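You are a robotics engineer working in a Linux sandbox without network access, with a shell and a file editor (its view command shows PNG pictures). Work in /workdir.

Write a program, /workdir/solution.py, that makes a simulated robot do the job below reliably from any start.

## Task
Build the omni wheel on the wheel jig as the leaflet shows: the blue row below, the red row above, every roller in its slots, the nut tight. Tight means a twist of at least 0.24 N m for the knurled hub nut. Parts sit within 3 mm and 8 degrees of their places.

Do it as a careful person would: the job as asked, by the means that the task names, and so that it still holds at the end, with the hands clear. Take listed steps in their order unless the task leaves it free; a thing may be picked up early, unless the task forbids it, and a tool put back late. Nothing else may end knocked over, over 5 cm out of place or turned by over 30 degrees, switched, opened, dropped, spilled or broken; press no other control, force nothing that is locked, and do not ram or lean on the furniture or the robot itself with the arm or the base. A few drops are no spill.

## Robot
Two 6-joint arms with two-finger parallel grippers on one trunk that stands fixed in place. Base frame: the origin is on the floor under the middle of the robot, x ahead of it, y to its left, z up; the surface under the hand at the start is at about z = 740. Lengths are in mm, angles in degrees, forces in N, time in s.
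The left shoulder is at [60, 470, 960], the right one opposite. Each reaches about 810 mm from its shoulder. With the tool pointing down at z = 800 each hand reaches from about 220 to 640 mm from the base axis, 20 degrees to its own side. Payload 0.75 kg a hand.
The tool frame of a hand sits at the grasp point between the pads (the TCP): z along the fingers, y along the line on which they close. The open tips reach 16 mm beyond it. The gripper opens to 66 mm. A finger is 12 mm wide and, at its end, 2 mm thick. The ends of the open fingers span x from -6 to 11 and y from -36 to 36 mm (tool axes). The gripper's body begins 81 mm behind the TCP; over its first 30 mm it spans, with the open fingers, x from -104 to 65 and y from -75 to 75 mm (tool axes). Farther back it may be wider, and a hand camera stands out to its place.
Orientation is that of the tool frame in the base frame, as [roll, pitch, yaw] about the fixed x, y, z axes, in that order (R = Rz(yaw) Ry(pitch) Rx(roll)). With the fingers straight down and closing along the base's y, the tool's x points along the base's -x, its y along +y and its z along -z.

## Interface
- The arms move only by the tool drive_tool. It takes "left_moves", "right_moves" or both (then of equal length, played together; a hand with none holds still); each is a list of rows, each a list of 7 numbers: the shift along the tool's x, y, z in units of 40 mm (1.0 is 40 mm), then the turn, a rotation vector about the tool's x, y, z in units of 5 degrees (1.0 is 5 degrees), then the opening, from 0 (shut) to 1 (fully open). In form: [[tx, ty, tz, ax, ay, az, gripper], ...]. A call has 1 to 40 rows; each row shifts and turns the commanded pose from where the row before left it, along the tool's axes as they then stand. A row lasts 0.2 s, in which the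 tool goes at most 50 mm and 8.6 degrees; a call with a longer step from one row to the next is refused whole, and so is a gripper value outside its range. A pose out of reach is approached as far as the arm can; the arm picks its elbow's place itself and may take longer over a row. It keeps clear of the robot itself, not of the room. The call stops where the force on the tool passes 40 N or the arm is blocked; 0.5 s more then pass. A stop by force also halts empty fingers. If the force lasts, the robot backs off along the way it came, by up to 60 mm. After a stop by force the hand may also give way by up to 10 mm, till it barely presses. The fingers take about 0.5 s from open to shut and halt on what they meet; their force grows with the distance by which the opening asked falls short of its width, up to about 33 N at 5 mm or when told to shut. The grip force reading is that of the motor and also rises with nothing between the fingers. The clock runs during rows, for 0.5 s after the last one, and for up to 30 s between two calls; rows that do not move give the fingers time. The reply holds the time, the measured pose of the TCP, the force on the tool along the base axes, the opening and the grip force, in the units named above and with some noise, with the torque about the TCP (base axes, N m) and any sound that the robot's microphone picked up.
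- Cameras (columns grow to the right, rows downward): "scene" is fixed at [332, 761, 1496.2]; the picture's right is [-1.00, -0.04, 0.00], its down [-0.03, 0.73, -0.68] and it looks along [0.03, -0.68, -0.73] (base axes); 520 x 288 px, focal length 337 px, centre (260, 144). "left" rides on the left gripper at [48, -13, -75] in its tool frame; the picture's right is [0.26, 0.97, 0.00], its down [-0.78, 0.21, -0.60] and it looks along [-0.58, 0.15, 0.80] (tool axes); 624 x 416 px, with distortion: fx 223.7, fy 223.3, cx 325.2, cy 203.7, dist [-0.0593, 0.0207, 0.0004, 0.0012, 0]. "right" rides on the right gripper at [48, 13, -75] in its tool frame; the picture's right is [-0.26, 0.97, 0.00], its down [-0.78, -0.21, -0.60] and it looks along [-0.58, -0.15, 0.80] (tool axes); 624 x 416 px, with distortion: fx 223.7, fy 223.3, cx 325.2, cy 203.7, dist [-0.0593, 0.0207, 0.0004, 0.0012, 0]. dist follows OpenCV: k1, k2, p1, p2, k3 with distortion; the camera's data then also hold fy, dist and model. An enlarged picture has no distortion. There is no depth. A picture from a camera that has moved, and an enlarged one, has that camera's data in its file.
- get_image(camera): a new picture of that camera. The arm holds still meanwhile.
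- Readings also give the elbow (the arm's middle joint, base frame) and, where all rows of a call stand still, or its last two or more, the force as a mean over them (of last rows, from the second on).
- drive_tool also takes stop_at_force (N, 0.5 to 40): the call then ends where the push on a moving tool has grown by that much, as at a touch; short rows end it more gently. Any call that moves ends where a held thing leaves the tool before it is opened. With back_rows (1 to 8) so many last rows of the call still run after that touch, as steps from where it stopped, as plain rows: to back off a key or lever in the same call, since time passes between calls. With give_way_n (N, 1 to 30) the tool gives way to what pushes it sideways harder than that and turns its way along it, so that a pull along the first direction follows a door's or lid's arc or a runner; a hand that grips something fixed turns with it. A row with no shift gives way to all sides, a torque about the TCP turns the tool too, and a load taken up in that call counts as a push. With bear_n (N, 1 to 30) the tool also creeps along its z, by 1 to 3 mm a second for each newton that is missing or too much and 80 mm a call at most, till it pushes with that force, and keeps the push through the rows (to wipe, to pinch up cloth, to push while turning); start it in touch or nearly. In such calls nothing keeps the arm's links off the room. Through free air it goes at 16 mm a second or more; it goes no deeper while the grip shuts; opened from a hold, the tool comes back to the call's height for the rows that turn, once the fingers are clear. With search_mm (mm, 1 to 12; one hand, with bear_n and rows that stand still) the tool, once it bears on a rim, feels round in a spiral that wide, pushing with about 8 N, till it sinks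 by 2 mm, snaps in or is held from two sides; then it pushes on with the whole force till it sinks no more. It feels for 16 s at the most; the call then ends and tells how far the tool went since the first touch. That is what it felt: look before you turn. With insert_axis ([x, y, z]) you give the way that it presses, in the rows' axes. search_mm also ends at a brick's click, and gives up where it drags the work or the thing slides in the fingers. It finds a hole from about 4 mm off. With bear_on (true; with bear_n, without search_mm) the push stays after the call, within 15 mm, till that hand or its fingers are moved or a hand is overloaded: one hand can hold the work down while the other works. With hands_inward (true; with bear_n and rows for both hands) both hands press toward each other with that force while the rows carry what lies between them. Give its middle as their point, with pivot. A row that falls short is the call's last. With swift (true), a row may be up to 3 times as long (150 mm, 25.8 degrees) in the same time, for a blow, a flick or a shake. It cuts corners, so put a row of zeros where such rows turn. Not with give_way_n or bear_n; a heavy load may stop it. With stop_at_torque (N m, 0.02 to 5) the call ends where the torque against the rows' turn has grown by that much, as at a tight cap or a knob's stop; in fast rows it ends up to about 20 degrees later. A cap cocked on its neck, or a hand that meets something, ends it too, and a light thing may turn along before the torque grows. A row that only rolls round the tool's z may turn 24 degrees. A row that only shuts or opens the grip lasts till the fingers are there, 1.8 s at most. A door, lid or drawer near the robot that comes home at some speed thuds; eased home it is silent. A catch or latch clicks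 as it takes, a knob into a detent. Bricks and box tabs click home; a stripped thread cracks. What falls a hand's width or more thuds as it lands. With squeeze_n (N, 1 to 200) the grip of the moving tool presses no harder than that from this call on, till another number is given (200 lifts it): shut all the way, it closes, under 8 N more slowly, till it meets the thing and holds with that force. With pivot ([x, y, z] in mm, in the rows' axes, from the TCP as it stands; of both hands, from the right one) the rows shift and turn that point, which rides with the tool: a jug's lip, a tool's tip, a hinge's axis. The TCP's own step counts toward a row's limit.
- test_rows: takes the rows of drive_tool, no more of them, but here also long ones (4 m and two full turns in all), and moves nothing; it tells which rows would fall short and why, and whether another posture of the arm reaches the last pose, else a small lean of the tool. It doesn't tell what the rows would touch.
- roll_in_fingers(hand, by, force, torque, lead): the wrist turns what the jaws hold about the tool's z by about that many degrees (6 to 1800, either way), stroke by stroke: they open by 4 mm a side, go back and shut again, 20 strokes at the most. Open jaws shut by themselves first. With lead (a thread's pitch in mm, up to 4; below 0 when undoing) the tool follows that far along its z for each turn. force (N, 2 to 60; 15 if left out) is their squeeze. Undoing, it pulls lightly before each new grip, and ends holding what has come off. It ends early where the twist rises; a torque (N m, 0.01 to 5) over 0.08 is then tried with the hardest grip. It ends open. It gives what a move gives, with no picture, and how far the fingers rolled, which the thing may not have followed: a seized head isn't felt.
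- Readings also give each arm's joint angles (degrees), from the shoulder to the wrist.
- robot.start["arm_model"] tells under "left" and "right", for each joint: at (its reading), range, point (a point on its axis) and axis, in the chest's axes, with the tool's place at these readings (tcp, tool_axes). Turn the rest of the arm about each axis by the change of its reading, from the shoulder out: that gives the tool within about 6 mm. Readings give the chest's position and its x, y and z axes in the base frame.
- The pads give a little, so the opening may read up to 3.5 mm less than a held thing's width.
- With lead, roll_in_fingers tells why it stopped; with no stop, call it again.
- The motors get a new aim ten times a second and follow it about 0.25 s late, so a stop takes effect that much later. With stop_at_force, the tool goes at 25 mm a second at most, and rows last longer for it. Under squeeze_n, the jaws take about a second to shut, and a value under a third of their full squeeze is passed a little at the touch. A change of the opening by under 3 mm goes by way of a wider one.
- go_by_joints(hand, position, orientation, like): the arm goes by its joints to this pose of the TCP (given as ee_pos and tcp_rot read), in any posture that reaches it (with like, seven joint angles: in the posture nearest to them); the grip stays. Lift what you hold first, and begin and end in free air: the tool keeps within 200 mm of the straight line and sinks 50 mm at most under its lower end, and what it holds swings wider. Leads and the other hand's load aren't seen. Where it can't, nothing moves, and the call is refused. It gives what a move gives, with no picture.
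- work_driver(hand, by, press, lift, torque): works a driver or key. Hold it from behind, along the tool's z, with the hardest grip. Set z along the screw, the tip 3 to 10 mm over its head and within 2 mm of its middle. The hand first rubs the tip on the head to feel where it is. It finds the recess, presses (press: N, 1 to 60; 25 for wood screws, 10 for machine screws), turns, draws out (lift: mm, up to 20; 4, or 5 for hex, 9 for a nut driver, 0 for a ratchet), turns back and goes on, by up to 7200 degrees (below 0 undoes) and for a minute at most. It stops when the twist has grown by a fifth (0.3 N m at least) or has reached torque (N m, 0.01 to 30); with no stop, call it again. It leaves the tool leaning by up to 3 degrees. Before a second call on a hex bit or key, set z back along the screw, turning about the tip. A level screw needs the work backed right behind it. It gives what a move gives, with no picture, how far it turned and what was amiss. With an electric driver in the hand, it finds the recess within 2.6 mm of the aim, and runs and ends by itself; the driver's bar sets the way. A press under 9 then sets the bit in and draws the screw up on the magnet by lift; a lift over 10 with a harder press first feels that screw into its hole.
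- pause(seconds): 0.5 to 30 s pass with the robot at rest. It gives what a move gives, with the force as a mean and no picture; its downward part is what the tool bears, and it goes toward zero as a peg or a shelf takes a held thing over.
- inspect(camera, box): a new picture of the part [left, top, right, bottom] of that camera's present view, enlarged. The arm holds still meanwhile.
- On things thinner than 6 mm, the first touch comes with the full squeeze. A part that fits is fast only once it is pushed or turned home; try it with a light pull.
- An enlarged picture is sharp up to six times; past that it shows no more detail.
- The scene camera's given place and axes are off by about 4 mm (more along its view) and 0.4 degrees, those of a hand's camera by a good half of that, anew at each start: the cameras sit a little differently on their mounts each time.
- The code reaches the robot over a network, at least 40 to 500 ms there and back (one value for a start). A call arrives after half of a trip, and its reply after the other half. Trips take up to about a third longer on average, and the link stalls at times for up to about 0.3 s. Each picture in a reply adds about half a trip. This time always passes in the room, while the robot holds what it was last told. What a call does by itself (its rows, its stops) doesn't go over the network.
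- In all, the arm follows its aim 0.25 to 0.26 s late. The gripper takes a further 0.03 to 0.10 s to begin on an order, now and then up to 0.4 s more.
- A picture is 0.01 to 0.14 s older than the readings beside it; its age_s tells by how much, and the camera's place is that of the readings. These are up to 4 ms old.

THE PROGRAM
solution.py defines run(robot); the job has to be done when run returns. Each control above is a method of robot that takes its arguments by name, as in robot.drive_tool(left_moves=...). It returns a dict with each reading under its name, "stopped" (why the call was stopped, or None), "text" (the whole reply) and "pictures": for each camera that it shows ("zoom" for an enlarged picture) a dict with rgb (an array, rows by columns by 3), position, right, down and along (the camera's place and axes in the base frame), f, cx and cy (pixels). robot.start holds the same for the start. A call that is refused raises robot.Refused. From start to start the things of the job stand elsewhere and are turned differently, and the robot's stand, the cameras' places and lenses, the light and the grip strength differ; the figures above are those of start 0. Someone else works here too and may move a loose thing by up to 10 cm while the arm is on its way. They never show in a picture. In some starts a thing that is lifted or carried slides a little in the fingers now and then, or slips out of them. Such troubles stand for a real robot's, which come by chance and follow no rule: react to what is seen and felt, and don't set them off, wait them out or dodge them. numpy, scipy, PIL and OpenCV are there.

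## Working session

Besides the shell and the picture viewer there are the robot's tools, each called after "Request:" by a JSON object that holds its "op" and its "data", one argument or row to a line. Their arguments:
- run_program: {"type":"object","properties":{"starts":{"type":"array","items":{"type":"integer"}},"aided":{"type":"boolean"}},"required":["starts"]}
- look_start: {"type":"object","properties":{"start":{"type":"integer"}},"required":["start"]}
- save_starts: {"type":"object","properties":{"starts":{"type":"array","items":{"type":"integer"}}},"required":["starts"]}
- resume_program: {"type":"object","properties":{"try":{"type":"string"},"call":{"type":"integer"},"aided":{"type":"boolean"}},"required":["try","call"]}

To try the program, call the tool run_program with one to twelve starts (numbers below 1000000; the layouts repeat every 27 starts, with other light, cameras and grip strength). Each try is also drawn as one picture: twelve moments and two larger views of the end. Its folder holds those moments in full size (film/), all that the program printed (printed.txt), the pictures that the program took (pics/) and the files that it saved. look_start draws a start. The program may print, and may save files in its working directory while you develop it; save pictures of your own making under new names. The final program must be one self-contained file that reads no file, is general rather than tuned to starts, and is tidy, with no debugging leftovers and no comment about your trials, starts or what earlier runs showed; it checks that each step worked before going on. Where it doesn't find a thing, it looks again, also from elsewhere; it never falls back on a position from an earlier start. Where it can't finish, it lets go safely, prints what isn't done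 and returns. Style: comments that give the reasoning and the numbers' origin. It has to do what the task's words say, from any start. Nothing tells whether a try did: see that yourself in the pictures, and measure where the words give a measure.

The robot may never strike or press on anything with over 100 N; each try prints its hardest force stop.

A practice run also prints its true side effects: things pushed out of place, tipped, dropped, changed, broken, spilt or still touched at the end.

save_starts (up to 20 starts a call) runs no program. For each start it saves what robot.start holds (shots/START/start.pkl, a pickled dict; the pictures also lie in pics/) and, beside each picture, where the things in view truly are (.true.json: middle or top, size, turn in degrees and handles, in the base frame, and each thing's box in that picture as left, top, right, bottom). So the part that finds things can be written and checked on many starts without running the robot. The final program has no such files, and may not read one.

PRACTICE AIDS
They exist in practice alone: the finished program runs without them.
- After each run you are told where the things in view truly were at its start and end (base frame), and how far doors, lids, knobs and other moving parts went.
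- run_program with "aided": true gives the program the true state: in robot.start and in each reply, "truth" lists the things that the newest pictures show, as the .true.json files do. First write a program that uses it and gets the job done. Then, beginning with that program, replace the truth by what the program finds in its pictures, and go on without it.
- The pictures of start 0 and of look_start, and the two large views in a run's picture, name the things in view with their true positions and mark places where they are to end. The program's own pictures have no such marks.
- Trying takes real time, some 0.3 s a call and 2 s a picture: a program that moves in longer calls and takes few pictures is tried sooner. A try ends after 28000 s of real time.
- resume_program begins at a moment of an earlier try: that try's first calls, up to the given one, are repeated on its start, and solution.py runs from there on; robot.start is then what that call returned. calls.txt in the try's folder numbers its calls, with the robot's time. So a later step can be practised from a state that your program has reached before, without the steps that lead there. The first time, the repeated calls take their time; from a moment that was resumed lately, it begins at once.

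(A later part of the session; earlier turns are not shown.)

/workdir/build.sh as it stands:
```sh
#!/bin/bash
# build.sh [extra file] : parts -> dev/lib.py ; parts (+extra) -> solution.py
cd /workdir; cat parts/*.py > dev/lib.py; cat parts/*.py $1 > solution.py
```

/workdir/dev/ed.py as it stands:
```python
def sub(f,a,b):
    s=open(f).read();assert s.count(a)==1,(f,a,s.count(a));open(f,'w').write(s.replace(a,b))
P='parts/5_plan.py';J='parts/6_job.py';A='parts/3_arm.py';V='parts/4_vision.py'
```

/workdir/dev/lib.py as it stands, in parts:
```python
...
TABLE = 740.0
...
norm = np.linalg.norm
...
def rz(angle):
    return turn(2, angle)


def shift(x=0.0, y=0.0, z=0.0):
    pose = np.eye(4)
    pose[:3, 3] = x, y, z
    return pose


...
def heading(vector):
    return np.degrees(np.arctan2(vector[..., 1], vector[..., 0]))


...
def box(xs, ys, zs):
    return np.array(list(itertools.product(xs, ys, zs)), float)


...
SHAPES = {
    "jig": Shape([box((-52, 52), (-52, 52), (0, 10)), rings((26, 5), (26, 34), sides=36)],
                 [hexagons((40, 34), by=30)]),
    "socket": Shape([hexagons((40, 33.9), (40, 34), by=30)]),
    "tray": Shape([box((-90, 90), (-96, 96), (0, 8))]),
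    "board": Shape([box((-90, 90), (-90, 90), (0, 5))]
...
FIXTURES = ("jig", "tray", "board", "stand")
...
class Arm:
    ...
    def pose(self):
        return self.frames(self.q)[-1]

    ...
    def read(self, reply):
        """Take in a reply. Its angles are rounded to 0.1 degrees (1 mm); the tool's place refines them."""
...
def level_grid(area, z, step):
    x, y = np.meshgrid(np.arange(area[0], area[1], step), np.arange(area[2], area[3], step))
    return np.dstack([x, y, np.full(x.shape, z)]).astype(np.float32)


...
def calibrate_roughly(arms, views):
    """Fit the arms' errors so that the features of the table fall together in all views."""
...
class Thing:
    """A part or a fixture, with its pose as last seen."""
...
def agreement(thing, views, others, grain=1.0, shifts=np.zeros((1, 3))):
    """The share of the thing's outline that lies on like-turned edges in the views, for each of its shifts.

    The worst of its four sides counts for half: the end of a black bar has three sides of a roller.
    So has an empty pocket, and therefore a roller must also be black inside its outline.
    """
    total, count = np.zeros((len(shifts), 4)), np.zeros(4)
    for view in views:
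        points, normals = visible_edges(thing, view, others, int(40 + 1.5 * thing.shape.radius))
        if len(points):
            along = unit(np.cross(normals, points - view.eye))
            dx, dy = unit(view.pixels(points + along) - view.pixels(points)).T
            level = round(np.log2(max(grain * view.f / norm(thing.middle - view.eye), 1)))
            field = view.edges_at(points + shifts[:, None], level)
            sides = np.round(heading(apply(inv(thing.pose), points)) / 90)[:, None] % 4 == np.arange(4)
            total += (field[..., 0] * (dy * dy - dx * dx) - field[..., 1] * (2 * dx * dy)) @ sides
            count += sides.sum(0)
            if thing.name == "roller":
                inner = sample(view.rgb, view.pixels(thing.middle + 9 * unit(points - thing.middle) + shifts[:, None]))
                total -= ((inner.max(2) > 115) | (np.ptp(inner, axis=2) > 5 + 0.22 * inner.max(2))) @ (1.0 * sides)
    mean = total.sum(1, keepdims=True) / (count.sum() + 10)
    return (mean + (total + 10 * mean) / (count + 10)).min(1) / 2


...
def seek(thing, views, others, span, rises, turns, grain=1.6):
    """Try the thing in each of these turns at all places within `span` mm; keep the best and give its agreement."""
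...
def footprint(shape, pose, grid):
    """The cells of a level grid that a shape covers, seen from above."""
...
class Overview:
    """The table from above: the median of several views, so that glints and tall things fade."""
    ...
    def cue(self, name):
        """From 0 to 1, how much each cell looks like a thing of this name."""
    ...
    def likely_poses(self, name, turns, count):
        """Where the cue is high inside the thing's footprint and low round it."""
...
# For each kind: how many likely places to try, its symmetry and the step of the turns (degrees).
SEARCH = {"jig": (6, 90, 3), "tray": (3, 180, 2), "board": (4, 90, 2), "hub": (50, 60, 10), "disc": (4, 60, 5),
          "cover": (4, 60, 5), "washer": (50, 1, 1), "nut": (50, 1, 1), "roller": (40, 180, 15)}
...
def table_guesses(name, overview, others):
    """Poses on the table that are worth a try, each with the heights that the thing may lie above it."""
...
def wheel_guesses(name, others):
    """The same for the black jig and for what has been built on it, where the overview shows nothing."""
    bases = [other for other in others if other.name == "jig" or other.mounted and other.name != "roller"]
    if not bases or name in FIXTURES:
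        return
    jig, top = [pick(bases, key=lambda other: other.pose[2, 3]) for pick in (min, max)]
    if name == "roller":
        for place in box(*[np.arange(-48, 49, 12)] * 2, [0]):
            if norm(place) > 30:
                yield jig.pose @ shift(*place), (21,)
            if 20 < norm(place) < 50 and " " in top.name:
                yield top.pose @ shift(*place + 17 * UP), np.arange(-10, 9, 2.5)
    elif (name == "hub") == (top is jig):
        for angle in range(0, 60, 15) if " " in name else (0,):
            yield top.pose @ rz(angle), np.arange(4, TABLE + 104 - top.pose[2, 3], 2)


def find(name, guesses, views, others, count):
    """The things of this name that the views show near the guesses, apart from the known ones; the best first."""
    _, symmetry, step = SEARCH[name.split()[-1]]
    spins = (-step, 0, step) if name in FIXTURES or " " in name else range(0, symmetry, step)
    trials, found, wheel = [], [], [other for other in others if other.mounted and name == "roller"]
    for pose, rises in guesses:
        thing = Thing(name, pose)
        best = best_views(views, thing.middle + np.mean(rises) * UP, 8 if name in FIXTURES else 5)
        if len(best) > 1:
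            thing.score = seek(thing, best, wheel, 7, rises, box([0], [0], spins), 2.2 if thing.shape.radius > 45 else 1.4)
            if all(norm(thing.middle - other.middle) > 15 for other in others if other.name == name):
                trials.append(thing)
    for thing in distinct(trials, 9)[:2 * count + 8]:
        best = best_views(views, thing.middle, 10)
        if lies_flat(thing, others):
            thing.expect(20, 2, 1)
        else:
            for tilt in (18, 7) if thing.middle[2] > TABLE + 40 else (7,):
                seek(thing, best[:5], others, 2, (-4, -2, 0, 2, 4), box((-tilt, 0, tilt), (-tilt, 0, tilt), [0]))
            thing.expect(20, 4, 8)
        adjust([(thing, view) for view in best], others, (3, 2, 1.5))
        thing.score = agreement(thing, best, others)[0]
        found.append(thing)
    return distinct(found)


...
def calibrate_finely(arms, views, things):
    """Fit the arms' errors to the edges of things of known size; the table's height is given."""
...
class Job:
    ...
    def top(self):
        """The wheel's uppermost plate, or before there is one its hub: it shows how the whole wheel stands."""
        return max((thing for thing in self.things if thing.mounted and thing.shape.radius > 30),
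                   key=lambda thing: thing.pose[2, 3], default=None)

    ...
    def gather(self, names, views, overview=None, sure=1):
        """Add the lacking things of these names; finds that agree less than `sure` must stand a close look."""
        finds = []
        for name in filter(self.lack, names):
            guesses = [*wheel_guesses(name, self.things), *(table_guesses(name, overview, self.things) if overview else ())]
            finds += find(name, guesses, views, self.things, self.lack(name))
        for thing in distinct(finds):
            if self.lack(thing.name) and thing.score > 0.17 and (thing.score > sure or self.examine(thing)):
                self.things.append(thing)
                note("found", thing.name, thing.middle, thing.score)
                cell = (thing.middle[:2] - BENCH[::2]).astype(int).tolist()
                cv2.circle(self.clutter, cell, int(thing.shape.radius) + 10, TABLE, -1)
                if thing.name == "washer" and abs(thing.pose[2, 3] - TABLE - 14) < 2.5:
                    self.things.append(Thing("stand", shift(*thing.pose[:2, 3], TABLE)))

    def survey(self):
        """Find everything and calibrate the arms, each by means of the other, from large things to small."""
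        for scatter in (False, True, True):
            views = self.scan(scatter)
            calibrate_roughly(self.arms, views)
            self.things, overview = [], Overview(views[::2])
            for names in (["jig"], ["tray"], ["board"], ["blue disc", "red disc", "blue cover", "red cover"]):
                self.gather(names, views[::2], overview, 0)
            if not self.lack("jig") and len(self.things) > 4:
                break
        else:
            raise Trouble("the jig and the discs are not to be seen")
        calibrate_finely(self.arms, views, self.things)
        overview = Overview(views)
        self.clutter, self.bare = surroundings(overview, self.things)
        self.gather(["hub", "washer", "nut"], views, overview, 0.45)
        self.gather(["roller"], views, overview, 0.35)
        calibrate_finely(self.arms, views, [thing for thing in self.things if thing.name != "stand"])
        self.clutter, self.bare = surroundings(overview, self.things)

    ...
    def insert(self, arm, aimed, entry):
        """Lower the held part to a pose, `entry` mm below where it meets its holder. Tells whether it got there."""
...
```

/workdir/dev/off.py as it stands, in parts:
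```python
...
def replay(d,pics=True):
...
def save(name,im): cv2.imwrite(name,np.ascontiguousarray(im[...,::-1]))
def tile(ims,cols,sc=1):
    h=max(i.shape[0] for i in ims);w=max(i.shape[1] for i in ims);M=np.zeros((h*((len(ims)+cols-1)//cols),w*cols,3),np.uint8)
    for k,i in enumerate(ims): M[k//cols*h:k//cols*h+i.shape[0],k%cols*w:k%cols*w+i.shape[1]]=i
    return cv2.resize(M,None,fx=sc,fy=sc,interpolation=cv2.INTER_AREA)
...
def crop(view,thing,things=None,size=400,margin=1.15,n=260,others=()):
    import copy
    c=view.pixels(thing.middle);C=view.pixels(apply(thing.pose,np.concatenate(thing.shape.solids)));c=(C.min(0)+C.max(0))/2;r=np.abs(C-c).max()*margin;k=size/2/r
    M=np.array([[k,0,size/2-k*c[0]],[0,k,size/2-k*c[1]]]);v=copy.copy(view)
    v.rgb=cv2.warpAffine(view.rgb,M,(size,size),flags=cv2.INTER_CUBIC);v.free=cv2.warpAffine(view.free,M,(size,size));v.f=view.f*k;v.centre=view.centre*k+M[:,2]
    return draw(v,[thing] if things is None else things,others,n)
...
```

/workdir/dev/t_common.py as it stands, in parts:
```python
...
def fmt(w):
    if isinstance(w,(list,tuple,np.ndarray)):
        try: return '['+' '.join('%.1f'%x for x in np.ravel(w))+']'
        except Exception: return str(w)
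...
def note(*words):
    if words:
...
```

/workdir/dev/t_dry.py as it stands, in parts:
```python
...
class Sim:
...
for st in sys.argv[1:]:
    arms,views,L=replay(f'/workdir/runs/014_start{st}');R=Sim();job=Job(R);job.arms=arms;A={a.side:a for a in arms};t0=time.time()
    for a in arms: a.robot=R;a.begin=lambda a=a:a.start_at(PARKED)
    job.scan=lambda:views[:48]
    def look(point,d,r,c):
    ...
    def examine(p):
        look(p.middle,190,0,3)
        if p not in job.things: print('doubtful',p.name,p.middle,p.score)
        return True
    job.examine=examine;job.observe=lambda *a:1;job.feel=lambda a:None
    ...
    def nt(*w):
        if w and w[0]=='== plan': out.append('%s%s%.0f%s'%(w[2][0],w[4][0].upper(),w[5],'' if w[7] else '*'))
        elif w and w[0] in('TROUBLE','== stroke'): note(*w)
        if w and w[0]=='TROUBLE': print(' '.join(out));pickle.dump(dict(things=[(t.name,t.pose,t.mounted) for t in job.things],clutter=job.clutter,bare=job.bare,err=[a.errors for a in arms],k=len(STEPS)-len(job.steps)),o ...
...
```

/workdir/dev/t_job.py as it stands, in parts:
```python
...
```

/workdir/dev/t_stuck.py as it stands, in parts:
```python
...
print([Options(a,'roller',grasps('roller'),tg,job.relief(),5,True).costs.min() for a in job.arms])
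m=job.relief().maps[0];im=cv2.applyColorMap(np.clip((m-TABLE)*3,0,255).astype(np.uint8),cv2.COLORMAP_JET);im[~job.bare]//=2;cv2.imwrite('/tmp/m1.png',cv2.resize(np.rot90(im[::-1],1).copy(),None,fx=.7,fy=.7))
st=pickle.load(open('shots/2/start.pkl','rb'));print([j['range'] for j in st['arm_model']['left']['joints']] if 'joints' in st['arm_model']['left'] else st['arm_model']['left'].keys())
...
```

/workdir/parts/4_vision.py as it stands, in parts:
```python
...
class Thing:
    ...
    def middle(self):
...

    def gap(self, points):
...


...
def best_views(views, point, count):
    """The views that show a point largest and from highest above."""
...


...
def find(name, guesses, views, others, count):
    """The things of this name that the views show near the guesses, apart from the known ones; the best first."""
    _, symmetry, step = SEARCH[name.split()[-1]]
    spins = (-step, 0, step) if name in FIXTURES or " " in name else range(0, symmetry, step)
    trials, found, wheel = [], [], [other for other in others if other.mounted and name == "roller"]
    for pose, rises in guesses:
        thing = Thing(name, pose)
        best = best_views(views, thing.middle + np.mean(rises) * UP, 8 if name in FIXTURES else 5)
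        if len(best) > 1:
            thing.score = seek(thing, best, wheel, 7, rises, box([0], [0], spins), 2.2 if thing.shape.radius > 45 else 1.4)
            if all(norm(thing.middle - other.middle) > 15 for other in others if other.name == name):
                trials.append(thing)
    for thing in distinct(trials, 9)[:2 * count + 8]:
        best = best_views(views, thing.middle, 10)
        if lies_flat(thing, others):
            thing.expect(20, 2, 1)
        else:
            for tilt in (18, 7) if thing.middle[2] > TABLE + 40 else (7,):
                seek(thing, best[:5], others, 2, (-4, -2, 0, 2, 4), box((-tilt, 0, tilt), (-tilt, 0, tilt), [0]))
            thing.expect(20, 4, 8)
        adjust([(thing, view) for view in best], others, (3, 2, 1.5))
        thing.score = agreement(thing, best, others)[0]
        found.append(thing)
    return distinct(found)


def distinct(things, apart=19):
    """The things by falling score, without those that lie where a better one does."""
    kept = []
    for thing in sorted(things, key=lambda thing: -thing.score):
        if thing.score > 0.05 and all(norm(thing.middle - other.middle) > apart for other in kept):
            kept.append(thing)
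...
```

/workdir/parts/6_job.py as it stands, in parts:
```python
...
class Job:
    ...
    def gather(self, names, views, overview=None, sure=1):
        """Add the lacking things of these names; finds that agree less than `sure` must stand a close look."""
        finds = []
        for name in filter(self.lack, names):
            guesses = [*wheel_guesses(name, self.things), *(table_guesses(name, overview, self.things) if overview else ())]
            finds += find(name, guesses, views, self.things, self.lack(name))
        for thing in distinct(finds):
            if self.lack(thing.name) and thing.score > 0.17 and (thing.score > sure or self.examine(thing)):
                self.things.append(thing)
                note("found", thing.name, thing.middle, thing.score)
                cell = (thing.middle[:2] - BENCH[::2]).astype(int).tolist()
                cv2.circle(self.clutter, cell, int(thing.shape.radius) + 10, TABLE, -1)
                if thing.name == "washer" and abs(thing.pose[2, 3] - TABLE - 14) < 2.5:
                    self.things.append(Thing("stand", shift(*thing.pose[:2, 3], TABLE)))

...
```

```bash
cd /workdir && cat > /tmp/p.py <<'E'
exec(open('/workdir/dev/ed.py').read())
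sub(V,'''        found.append(thing)
    return distinct(found)
''','''        found.append(thing)
    return distinct(thing for thing in found if name != "roller" or 7.5 < headroom(thing, others) < 15)


def headroom(thing, others):
    """How far the thing's middle is from what may bear it; for a real roller that is its radius."""
    lower = [other for other in others if other.pose[2, 3] < thing.middle[2]]
    return min([thing.middle[2] - TABLE] + [other.gap([thing.middle])[0] for other in lower])
''')
E
python3 /tmp/p.py; sed -i 's/headroom/clearance/' parts/4_vision.py; ./build.sh "dev/t_common.py dev/t_job.py"; cat > /tmp/p.py <<'E'
exec(open('/workdir/dev/ed.py').read())
D='dev/t_dry.py'
sub(D,"replay(f'/workdir/runs/014_start{st}')","replay(f'/workdir/runs/{st}',range(110))")
sub(D,"job.scan=lambda:views[:48]","job.scan=lambda s:views[:48];job.look_around=lambda p,*a:best_views(views[:48],p,5)")
sub(D,"        elif w and w[0] in('TROUBLE','== stroke'): note(*w)","        elif w and w[0] in('TROUBLE','== stroke','socket'): note(*w)\n        elif w and w[0]=='found': out.append('%s%.0f'%(w[1][0],w[3]*100))")
E
python3 /tmp/p.py; grep -h -m4 "examined [01]\?[0-9][0-9] " runs/023_start*/notes.txt | head; export OMP_NUM_THREADS=1; (timeout 560 python3 dev/t_dry.py 023_start{17,0,2,3} > /tmp/d1.txt 2>&1 & timeout 560 python3 dev/t_dry.py 023_start{5,8,9,1} > /tmp/d2.txt 2>&1; wait); cut -c1-330 /tmp/d1.txt /tmp/d2.txt | uniq | head -50
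```

```text
examined 192 hub [511.4 48.7 804.3] 0.52 3
examined 115 roller [544.1 175.7 761.3] 0.48 3
examined 125 roller [493.0 93.9 761.2] 0.57 3
examined 116 roller [472.0 92.2 762.1] 0.45 3
examined 118 roller [454.5 -299.2 751.7] 0.56 3
doubtful roller [469.65 561.67 749.88] 0.18386841059638254
socket [70.4 19.9] 0.43 [-0.1 0.2 0.2 0.2 0.3 0.1]
== stroke 736 left 12.05 105 33.00
023_start17 j69 t78 b29 b56 b51 r50 r48 w80 n74 h50 r69 r67 r62 r61 r60 r59 r59 r58 r54 r53 r44 r18 rL41* rL9* hL1 bL1 rL3 rL2 rL6 rL8 rL7 rL13 bL1 rL1 rL24 rR9* rL3 rR10* rL3 rR7 rR14* rL8 rR25* rL11 rL1 wL3 nL3 calls 959 sim 2383 cpu 78 mem 388 0.3774630983661836
socket [65.7 18.7] 0.56 [-0.0 0.0 0.2 0.1 0.2 0.0]
== stroke 731 left 11.55 105 30.00
023_start0 j72 t85 b41 b50 r48 b45 r43 w80 n76 h50 r68 r63 r56 r54 r54 r54 r51 r49 r45 r38 r37 r37 rR17* hL1 bL1 rL5 rL8 rR11 rR10* rL4 rR21 rR4 bL1 rL1 rR9* rL3 rR8 rR4 rR16* rL9 rR16* rL8 rR15 rL1 wL2 nL1 calls 954 sim 2407 cpu 68 mem 409 0.3812651095290855
socket [75.4 24.4] -0.07 [0.0 0.2 0.1 0.1 0.1 0.0]
== stroke 751 left 5.25 240 0.26
023_start2 j65 t80 b36 r47 b43 b41 r40 n81 w74 h49 r57 r55 r50 r50 r48 r46 r45 r45 r44 r44 r38 r38 rL10* rL20* rL6* hL0 bL0 rL2 rL4 rL2 rL3 rL4 rL6 bL0 rL0 rR8* rL2 rR7 rR24 rR10* rL4 rR10* rL2 rR8* rL2 rL0 wL1 nL0 calls 917 sim 2273 cpu 72 mem 411 0.3691281719912663
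doubtful roller [ 454.23 -298.83  751.85] 0.31517143250681834
socket [17.1 65.1] 89.86 [0.0 0.1 -0.1 -0.0 0.2 0.1]
== stroke 685 left 11.81 105 33.00
023_start3 j64 t83 b42 b59 r56 b49 r47 w78 n75 h56 r60 r60 r60 r59 r58 r58 r55 r49 r49 r46 r43 r32 rL21* rR20* hL4 bL1 rL3 rL2 rR4 rR6 rL7 rR11 bL1 rL1 rR7 rR21 rR8 rR5 rR19 rR23* rL11 rL1 wL3 nL2 calls 903 sim 2295 cpu 60 mem 422 0.36824758745008973
Traceback (most recent call last):
  File "/workdir/dev/t_dry.py", line 47, in <module>
    job.build();job.withdraw();print(st,' '.join(out),'calls',R.n,'sim',round(R.t),'cpu %.0f'%(time.time()-t0),'mem',resource.getrusage(0).ru_maxrss//1000,job.twist)
    ~~~~~~~~~^^
  File "/workdir/dev/lib.py", line 1654, in build
    self.survey()
    ~~~~~~~~~~~^^
  File "/workdir/dev/lib.py", line 1248, in survey
    raise Trouble("the jig and the discs are not to be seen")
lib.Trouble: the jig and the discs are not to be seen
```

```bash
cd /workdir && cat > /tmp/q.py <<'E'
import sys;sys.path.insert(0,'/workdir/dev')
from off import *
arms,views,L=replay('runs/023_start5',range(110));views=views[:48];print(calibrate_roughly(arms,views));O=Overview(views[::2])
for p in O.likely_poses('jig',np.arange(0,90,3),8): print(p[:2,3],heading(p[:,0]))
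for t in find('jig',table_guesses('jig',O,[]),views[::2],[],1): print(t.middle,t.score)
save('/tmp/m1.png',tile([np.rot90(O.rgb[::-1]),np.rot90((O.cue('jig')*255).astype(np.uint8)[::-1,:,None].repeat(3,2))],1,1.3))
arms,views,L=replay('runs/023_start17',range(110));job=Job(None);job.arms=arms;job.scan=lambda s:views[:48];job.examine=lambda t:False
d=lib.distinct
def dd(T,apart=19):
    T=list(T)
    if apart==9 and T and T[0].name=='roller': print([(fmt(t.middle),round(float(t.score),2)) for t in d(T,9) if norm(t.middle-[599,58,761])<25])
    return d(T,apart)
lib.distinct=dd;lib.note=lambda *w:w[1]=='roller' and note(*w[2:]);job.survey()
E
rm -f /tmp/m1.png; OMP_NUM_THREADS=1 python3 /tmp/q.py
```

```text
(941, np.float64(1.527153114528098))
[506. -72.] 69.0
[ 722. -198.] 0.0
[444. 418.] 3.0000000000000004
[758. 196.] 45.0
[588. 618.] 87.0
[516. 454.] 81.0
[726. -88.] 9.0
[370. 562.] 3.0000000000000004
[506.83 -62.1  757.05] 0.11994998690223377
[ 716.35 -206.13  758.15] 0.10566974805944451
[452.75 416.29 757.54] 0.0976128602202836
[('[601.2 60.2 761.0]', 0.42), ('[593.1 64.8 761.0]', 0.07)]
[515.9 -72.1 759.4] 0.69
[660.0 65.2 751.7] 0.67
[363.5 231.5 750.5] 0.62
[334.6 45.0 750.9] 0.61
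[459.1 -24.2 759.5] 0.60
[351.7 -169.3 751.1] 0.59
[601.1 59.2 761.8] 0.59
[458.5 161.0 750.9] 0.58
[680.6 -145.3 752.1] 0.54
[419.8 -95.2 751.1] 0.53
[497.7 -239.6 750.6] 0.44
```

View /tmp/m1.png

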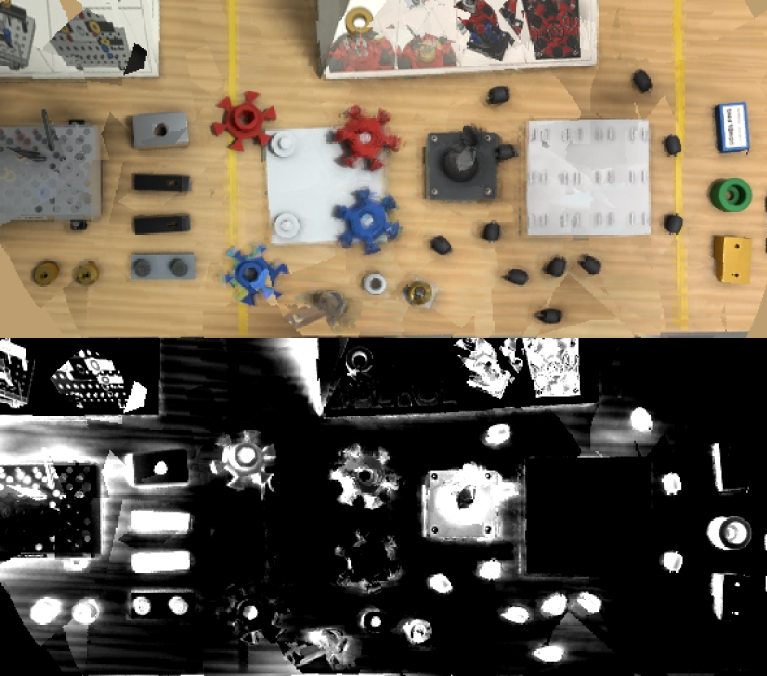

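```bash
cd /workdir && cat > /tmp/q.py <<'E'
import sys;sys.path.insert(0,'/workdir/dev')
from off import *
arms,views,L=replay('runs/023_start5',range(110));views=views[:48];print(calibrate_roughly(arms,views));O=Overview(views[::2])
shape,cue=SHAPES['jig'],O.cue('jig');half=2*int(shape.radius/2)+12;ims=[]
for angle in (0,3,69,87):
    inner = footprint(shape, rz(angle), level_grid((-half, half + 1) * 2, 0, 2))
    outer = cv2.dilate(inner, cv2.getStructuringElement(cv2.MORPH_ELLIPSE, (11, 11))) - inner
    m=cv2.filter2D(cue, -1, inner / inner.sum() - 0.7 * outer / outer.sum());i=np.unravel_index(m.argmax(),m.shape);print(angle,inner.sum(),outer.sum(),m.max(),O.grid[i])
print(O.likely_poses('jig',np.arange(0,90,3),1))
arms,views,L=replay('runs/023_start17',range(110));job=Job(None);job.arms=arms;job.scan=lambda s:views[:48];job.examine=lambda t:False
d=lib.distinct
def dd(T,apart=19):
    T=list(T)
    if T and T[0].name=='roller': print([(i,fmt(t.middle),round(float(t.score),2)) for i,t in enumerate(T) if norm(t.middle-[651,-262,751])<25])
    return d(T,apart)
lib.distinct=dd;lib.note=lambda *w:0;job.survey()
t=Thing('roller',shift(651,-262,751)@rz(15));V=best_views(views[:48],t.middle,10);print(len(V),seek(t,V,(),7,[0],box([0],[0],range(0,180,15))),t.middle)
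save('/tmp/m1.png',tile([crop(v,t,[t],200,2,60) for v in V],5))
E
rm -f /tmp/m1.png; OMP_NUM_THREADS=1 python3 /tmp/q.py
```

```text
(941, np.float64(1.527153114528098))
0 2809.0 1128.0 0.56272876 [502. -62. 751.]
3 2815.0 1136.0 0.5560762 [504. -62. 751.]
69 2861.0 1162.0 0.57954675 [506. -72. 751.]
87 2815.0 1136.0 0.56427413 [502. -64. 751.]
[array([[  0.36,  -0.93,   0.  , 506.  ],
       [  0.93,   0.36,   0.  , -72.  ],
       [  0.  ,   0.  ,   1.  , 740.  ],
       [  0.  ,   0.  ,   0.  ,   1.  ]])]
[(62, '[650.6 -263.4 751.0]', 0.43)]
[(8, '[650.7 -263.0 749.7]', 0.18)]
[(12, '[650.7 -263.0 749.7]', 0.18)]
10 0.4350651066697967 [ 652.75 -263.75  751.  ]
```

View /tmp/m1.png

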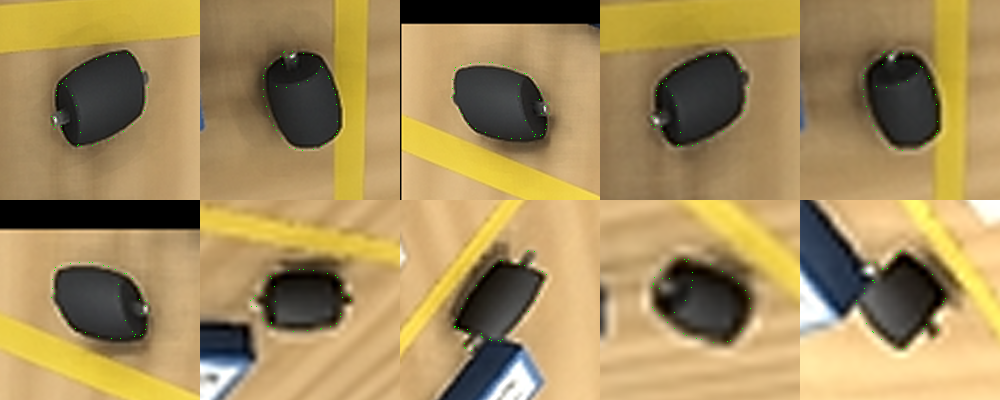

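```bash
cd /workdir && cat > /tmp/p.py <<'E'
exec(open('/workdir/dev/ed.py').read())
sub(V,"thing.middle + 9 * unit","thing.middle + 8 * unit")
sub(V,'''    spins = (-step, 0, step) if name in FIXTURES or " " in name else range(0, symmetry, step)
''','''    spins, span = box([0], [0], range(0, symmetry, step)), 20 if name in FIXTURES else 10 if " " in name else 7
''')
sub(V,"seek(thing, best, wheel, 7, rises, box([0], [0], spins), ","seek(thing, best, wheel, span, rises, spins, ")
sub(V,'''        for angle in range(0, 60, 15) if " " in name else (0,):
            yield top.pose @ rz(angle), np.arange(4, TABLE + 104 - top.pose[2, 3], 2)
''','''        yield top.pose, np.arange(4, TABLE + 104 - top.pose[2, 3], 2)
''')
sub(V,'"tray": (3, 180, 2), "board": (4, 90, 2)','"tray": (3, 180, 3), "board": (4, 90, 3)')
sub(J,'''        self.gather(["hub", "washer", "nut"], views, overview, 0.45)
        self.gather(["roller"], views, overview, 0.35)
        calibrate_finely(self.arms, views, [thing for thing in self.things if thing.name != "stand"])
''','''        for _ in range(2):      # what is found first refines the calibration for what is still lacking
            self.gather(["hub", "washer", "nut"], views, overview, 0.45)
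            self.gather(["roller"], views, overview, 0.35)
            calibrate_finely(self.arms, views, [thing for thing in self.things if thing.name != "stand"])
''')
sub(J,"(thing.score > sure or self.examine(thing)):","(thing.score > sure or self.examine(thing) and thing.score > 0.3):")
sub('dev/t_dry.py',"print('doubtful',p.name,p.middle,p.score)\n","print('doubtful',p.name,p.middle,p.score);p.score=.5\n")
E
python3 /tmp/p.py; ./build.sh "dev/t_common.py dev/t_job.py";export OMP_NUM_THREADS=1; (timeout 560 python3 dev/t_dry.py 023_start{17,9,1} > /tmp/d1.txt 2>&1 & timeout 560 python3 dev/t_dry.py 023_start{5,8} 014_start4 > /tmp/d2.txt 2>&1; wait); cut -c1-330 /tmp/d1.txt /tmp/d2.txt | uniq | head -50
```

```text
doubtful roller [ 650.72 -263.    749.71] 0.22375844744985512
socket [70.3 20.0] 0.41 [-0.1 0.2 0.2 0.2 0.3 0.1]
== stroke 737 left 12.03 105 33.00
023_start17 j69 t78 b28 b55 b51 r50 r49 w80 n74 h50 r69 r68 r65 r61 r61 r60 r59 r58 r57 r53 r45 r50 rL41* rL9* hL1 bL1 rL3 rL2 rL6 rL8 rL6 rL13 bL1 rL1 rR20* rL14 rR10* rL3 rR23 rR7 rR14* rL8 rR20* rL8 rL1 wL3 nL3 calls 960 sim 2377 cpu 84 mem 389 0.3770265941041207
doubtful roller [ 665.89 -267.29  751.73] 0.33719429068898465
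socket [66.0 18.3] 0.60 [-0.0 0.0 0.1 0.0 0.1 0.0]
== stroke 683 left 11.35 105 30.00
023_start9 j77 t84 b38 b50 b46 r44 r41 w75 n74 h54 r63 r62 r60 r59 r55 r53 r53 r51 r50 r50 r47 r50 rR22* rL16* hL1 bL1 rL3 rL2 rR4 rR6 rL6 rR11 bL1 rL1 rL9 rR8 rR4 rR18 rR13* rL6 rR14 rL1 wL2 nR5 calls 904 sim 2291 cpu 72 mem 434 0.3731497170442492
socket [76.2 25.7] -0.15 [0.1 0.2 -0.2 0.2 0.1 0.1]
== stroke 716 left 5.61 240 0.26
023_start1 j68 t79 b38 b45 r45 b43 r43 w74 n72 h48 r63 r62 r60 r56 r56 r55 r55 r48 r46 r41 r37 r36 rL24* rL6* rL11* hL0 bL0 rL2 rL4 rL4 rL4 rL2 rL2 bL0 rL0 rL18 rR8 rR24 rR14* rL4 rR10* rL2 rR9* rL3 rL0 wL1 nL0 calls 882 sim 2120 cpu 77 mem 434 0.3680964580322115
doubtful roller [ 635.05 -329.69  752.27] 0.22839011273577783
doubtful roller [ 535.96 -376.87  748.2 ] 0.21433301118123388
socket [21.7 61.1] 90.39 [0.1 0.1 -0.3 -0.1 0.1 -0.1]
== stroke 621 right 11.27 105 30.00
023_start5 j57 t84 b41 b56 b54 r50 r48 w77 n75 h56 r57 r55 r51 r51 r48 r48 r48 r47 r41 r39 r50 r50 rR24* hR3 bR4 rR4 rR6 rL4 rR2 rR3 rR13 bL5 rL6 rR4 rR6 rR16 rR3 rR2 rR17 rL4 wR2 nR2 calls 834 sim 2087 cpu 66 mem 393 0.36134437725650725
socket [19.5 59.4] 89.72 [-0.1 0.0 0.0 -0.0 0.0 0.1]
== stroke 780 left 12.64 105 36.00
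023_start8 j56 t79 b31 b51 b43 r40 r36 n77 w76 h52 r65 r62 r62 r60 r55 r55 r54 r51 r51 r50 r49 r37 rL15* rL21* hL2 bL2 rL4 rL2 rL7 rL9 rL8 rL18 bL1 rL2 rR22* rL15 rR10* rL4 rR11* rL4 rR7 rR20* rL8 rR18* rL12 rL1 wL3 nR8* nL2 calls 990 sim 2453 cpu 88 mem 418 0.39943528195891725
doubtful roller [ 575.21 -401.3   751.5 ] 0.24547653855533694
doubtful roller [ 688.58 -338.5   752.88] 0.21563817492877901
doubtful roller [ 696.34 -395.88  751.31] 0.21301021300493755
socket [64.1 15.8] 0.40 [-0.1 -0.1 0.2 -0.2 0.2 -0.1]
== stroke 652 right 11.28 105 30.00
014_start4 j75 t66 b43 b55 b53 r52 r50 w80 n68 h51 r59 r58 r57 r55 r55 r53 r48 r46 r45 r50 r50 r50 rR12* rR7* hL5 bR4 rR9 rR7 rR6 rL4 rR2 rR3 bL5 rL10 rL5 rR3 rR4 rR14 rR11 rR31 rL5 wR3 nR1 calls 862 sim 2144 cpu 75 mem 442 0.36283302400744316
```

```bash
cd /workdir && sed -i 's/thing.score > 0.17 and/thing.score > 0.13 and/' parts/6_job.py && ./build.sh "dev/t_common.py dev/t_job.py"; (for i in $(seq 150); do free -m | awk '/Mem/{printf "%s ",$7}'; sleep 10; done > /tmp/mem.txt 2>&1 &)
```

```text
(no output)
```

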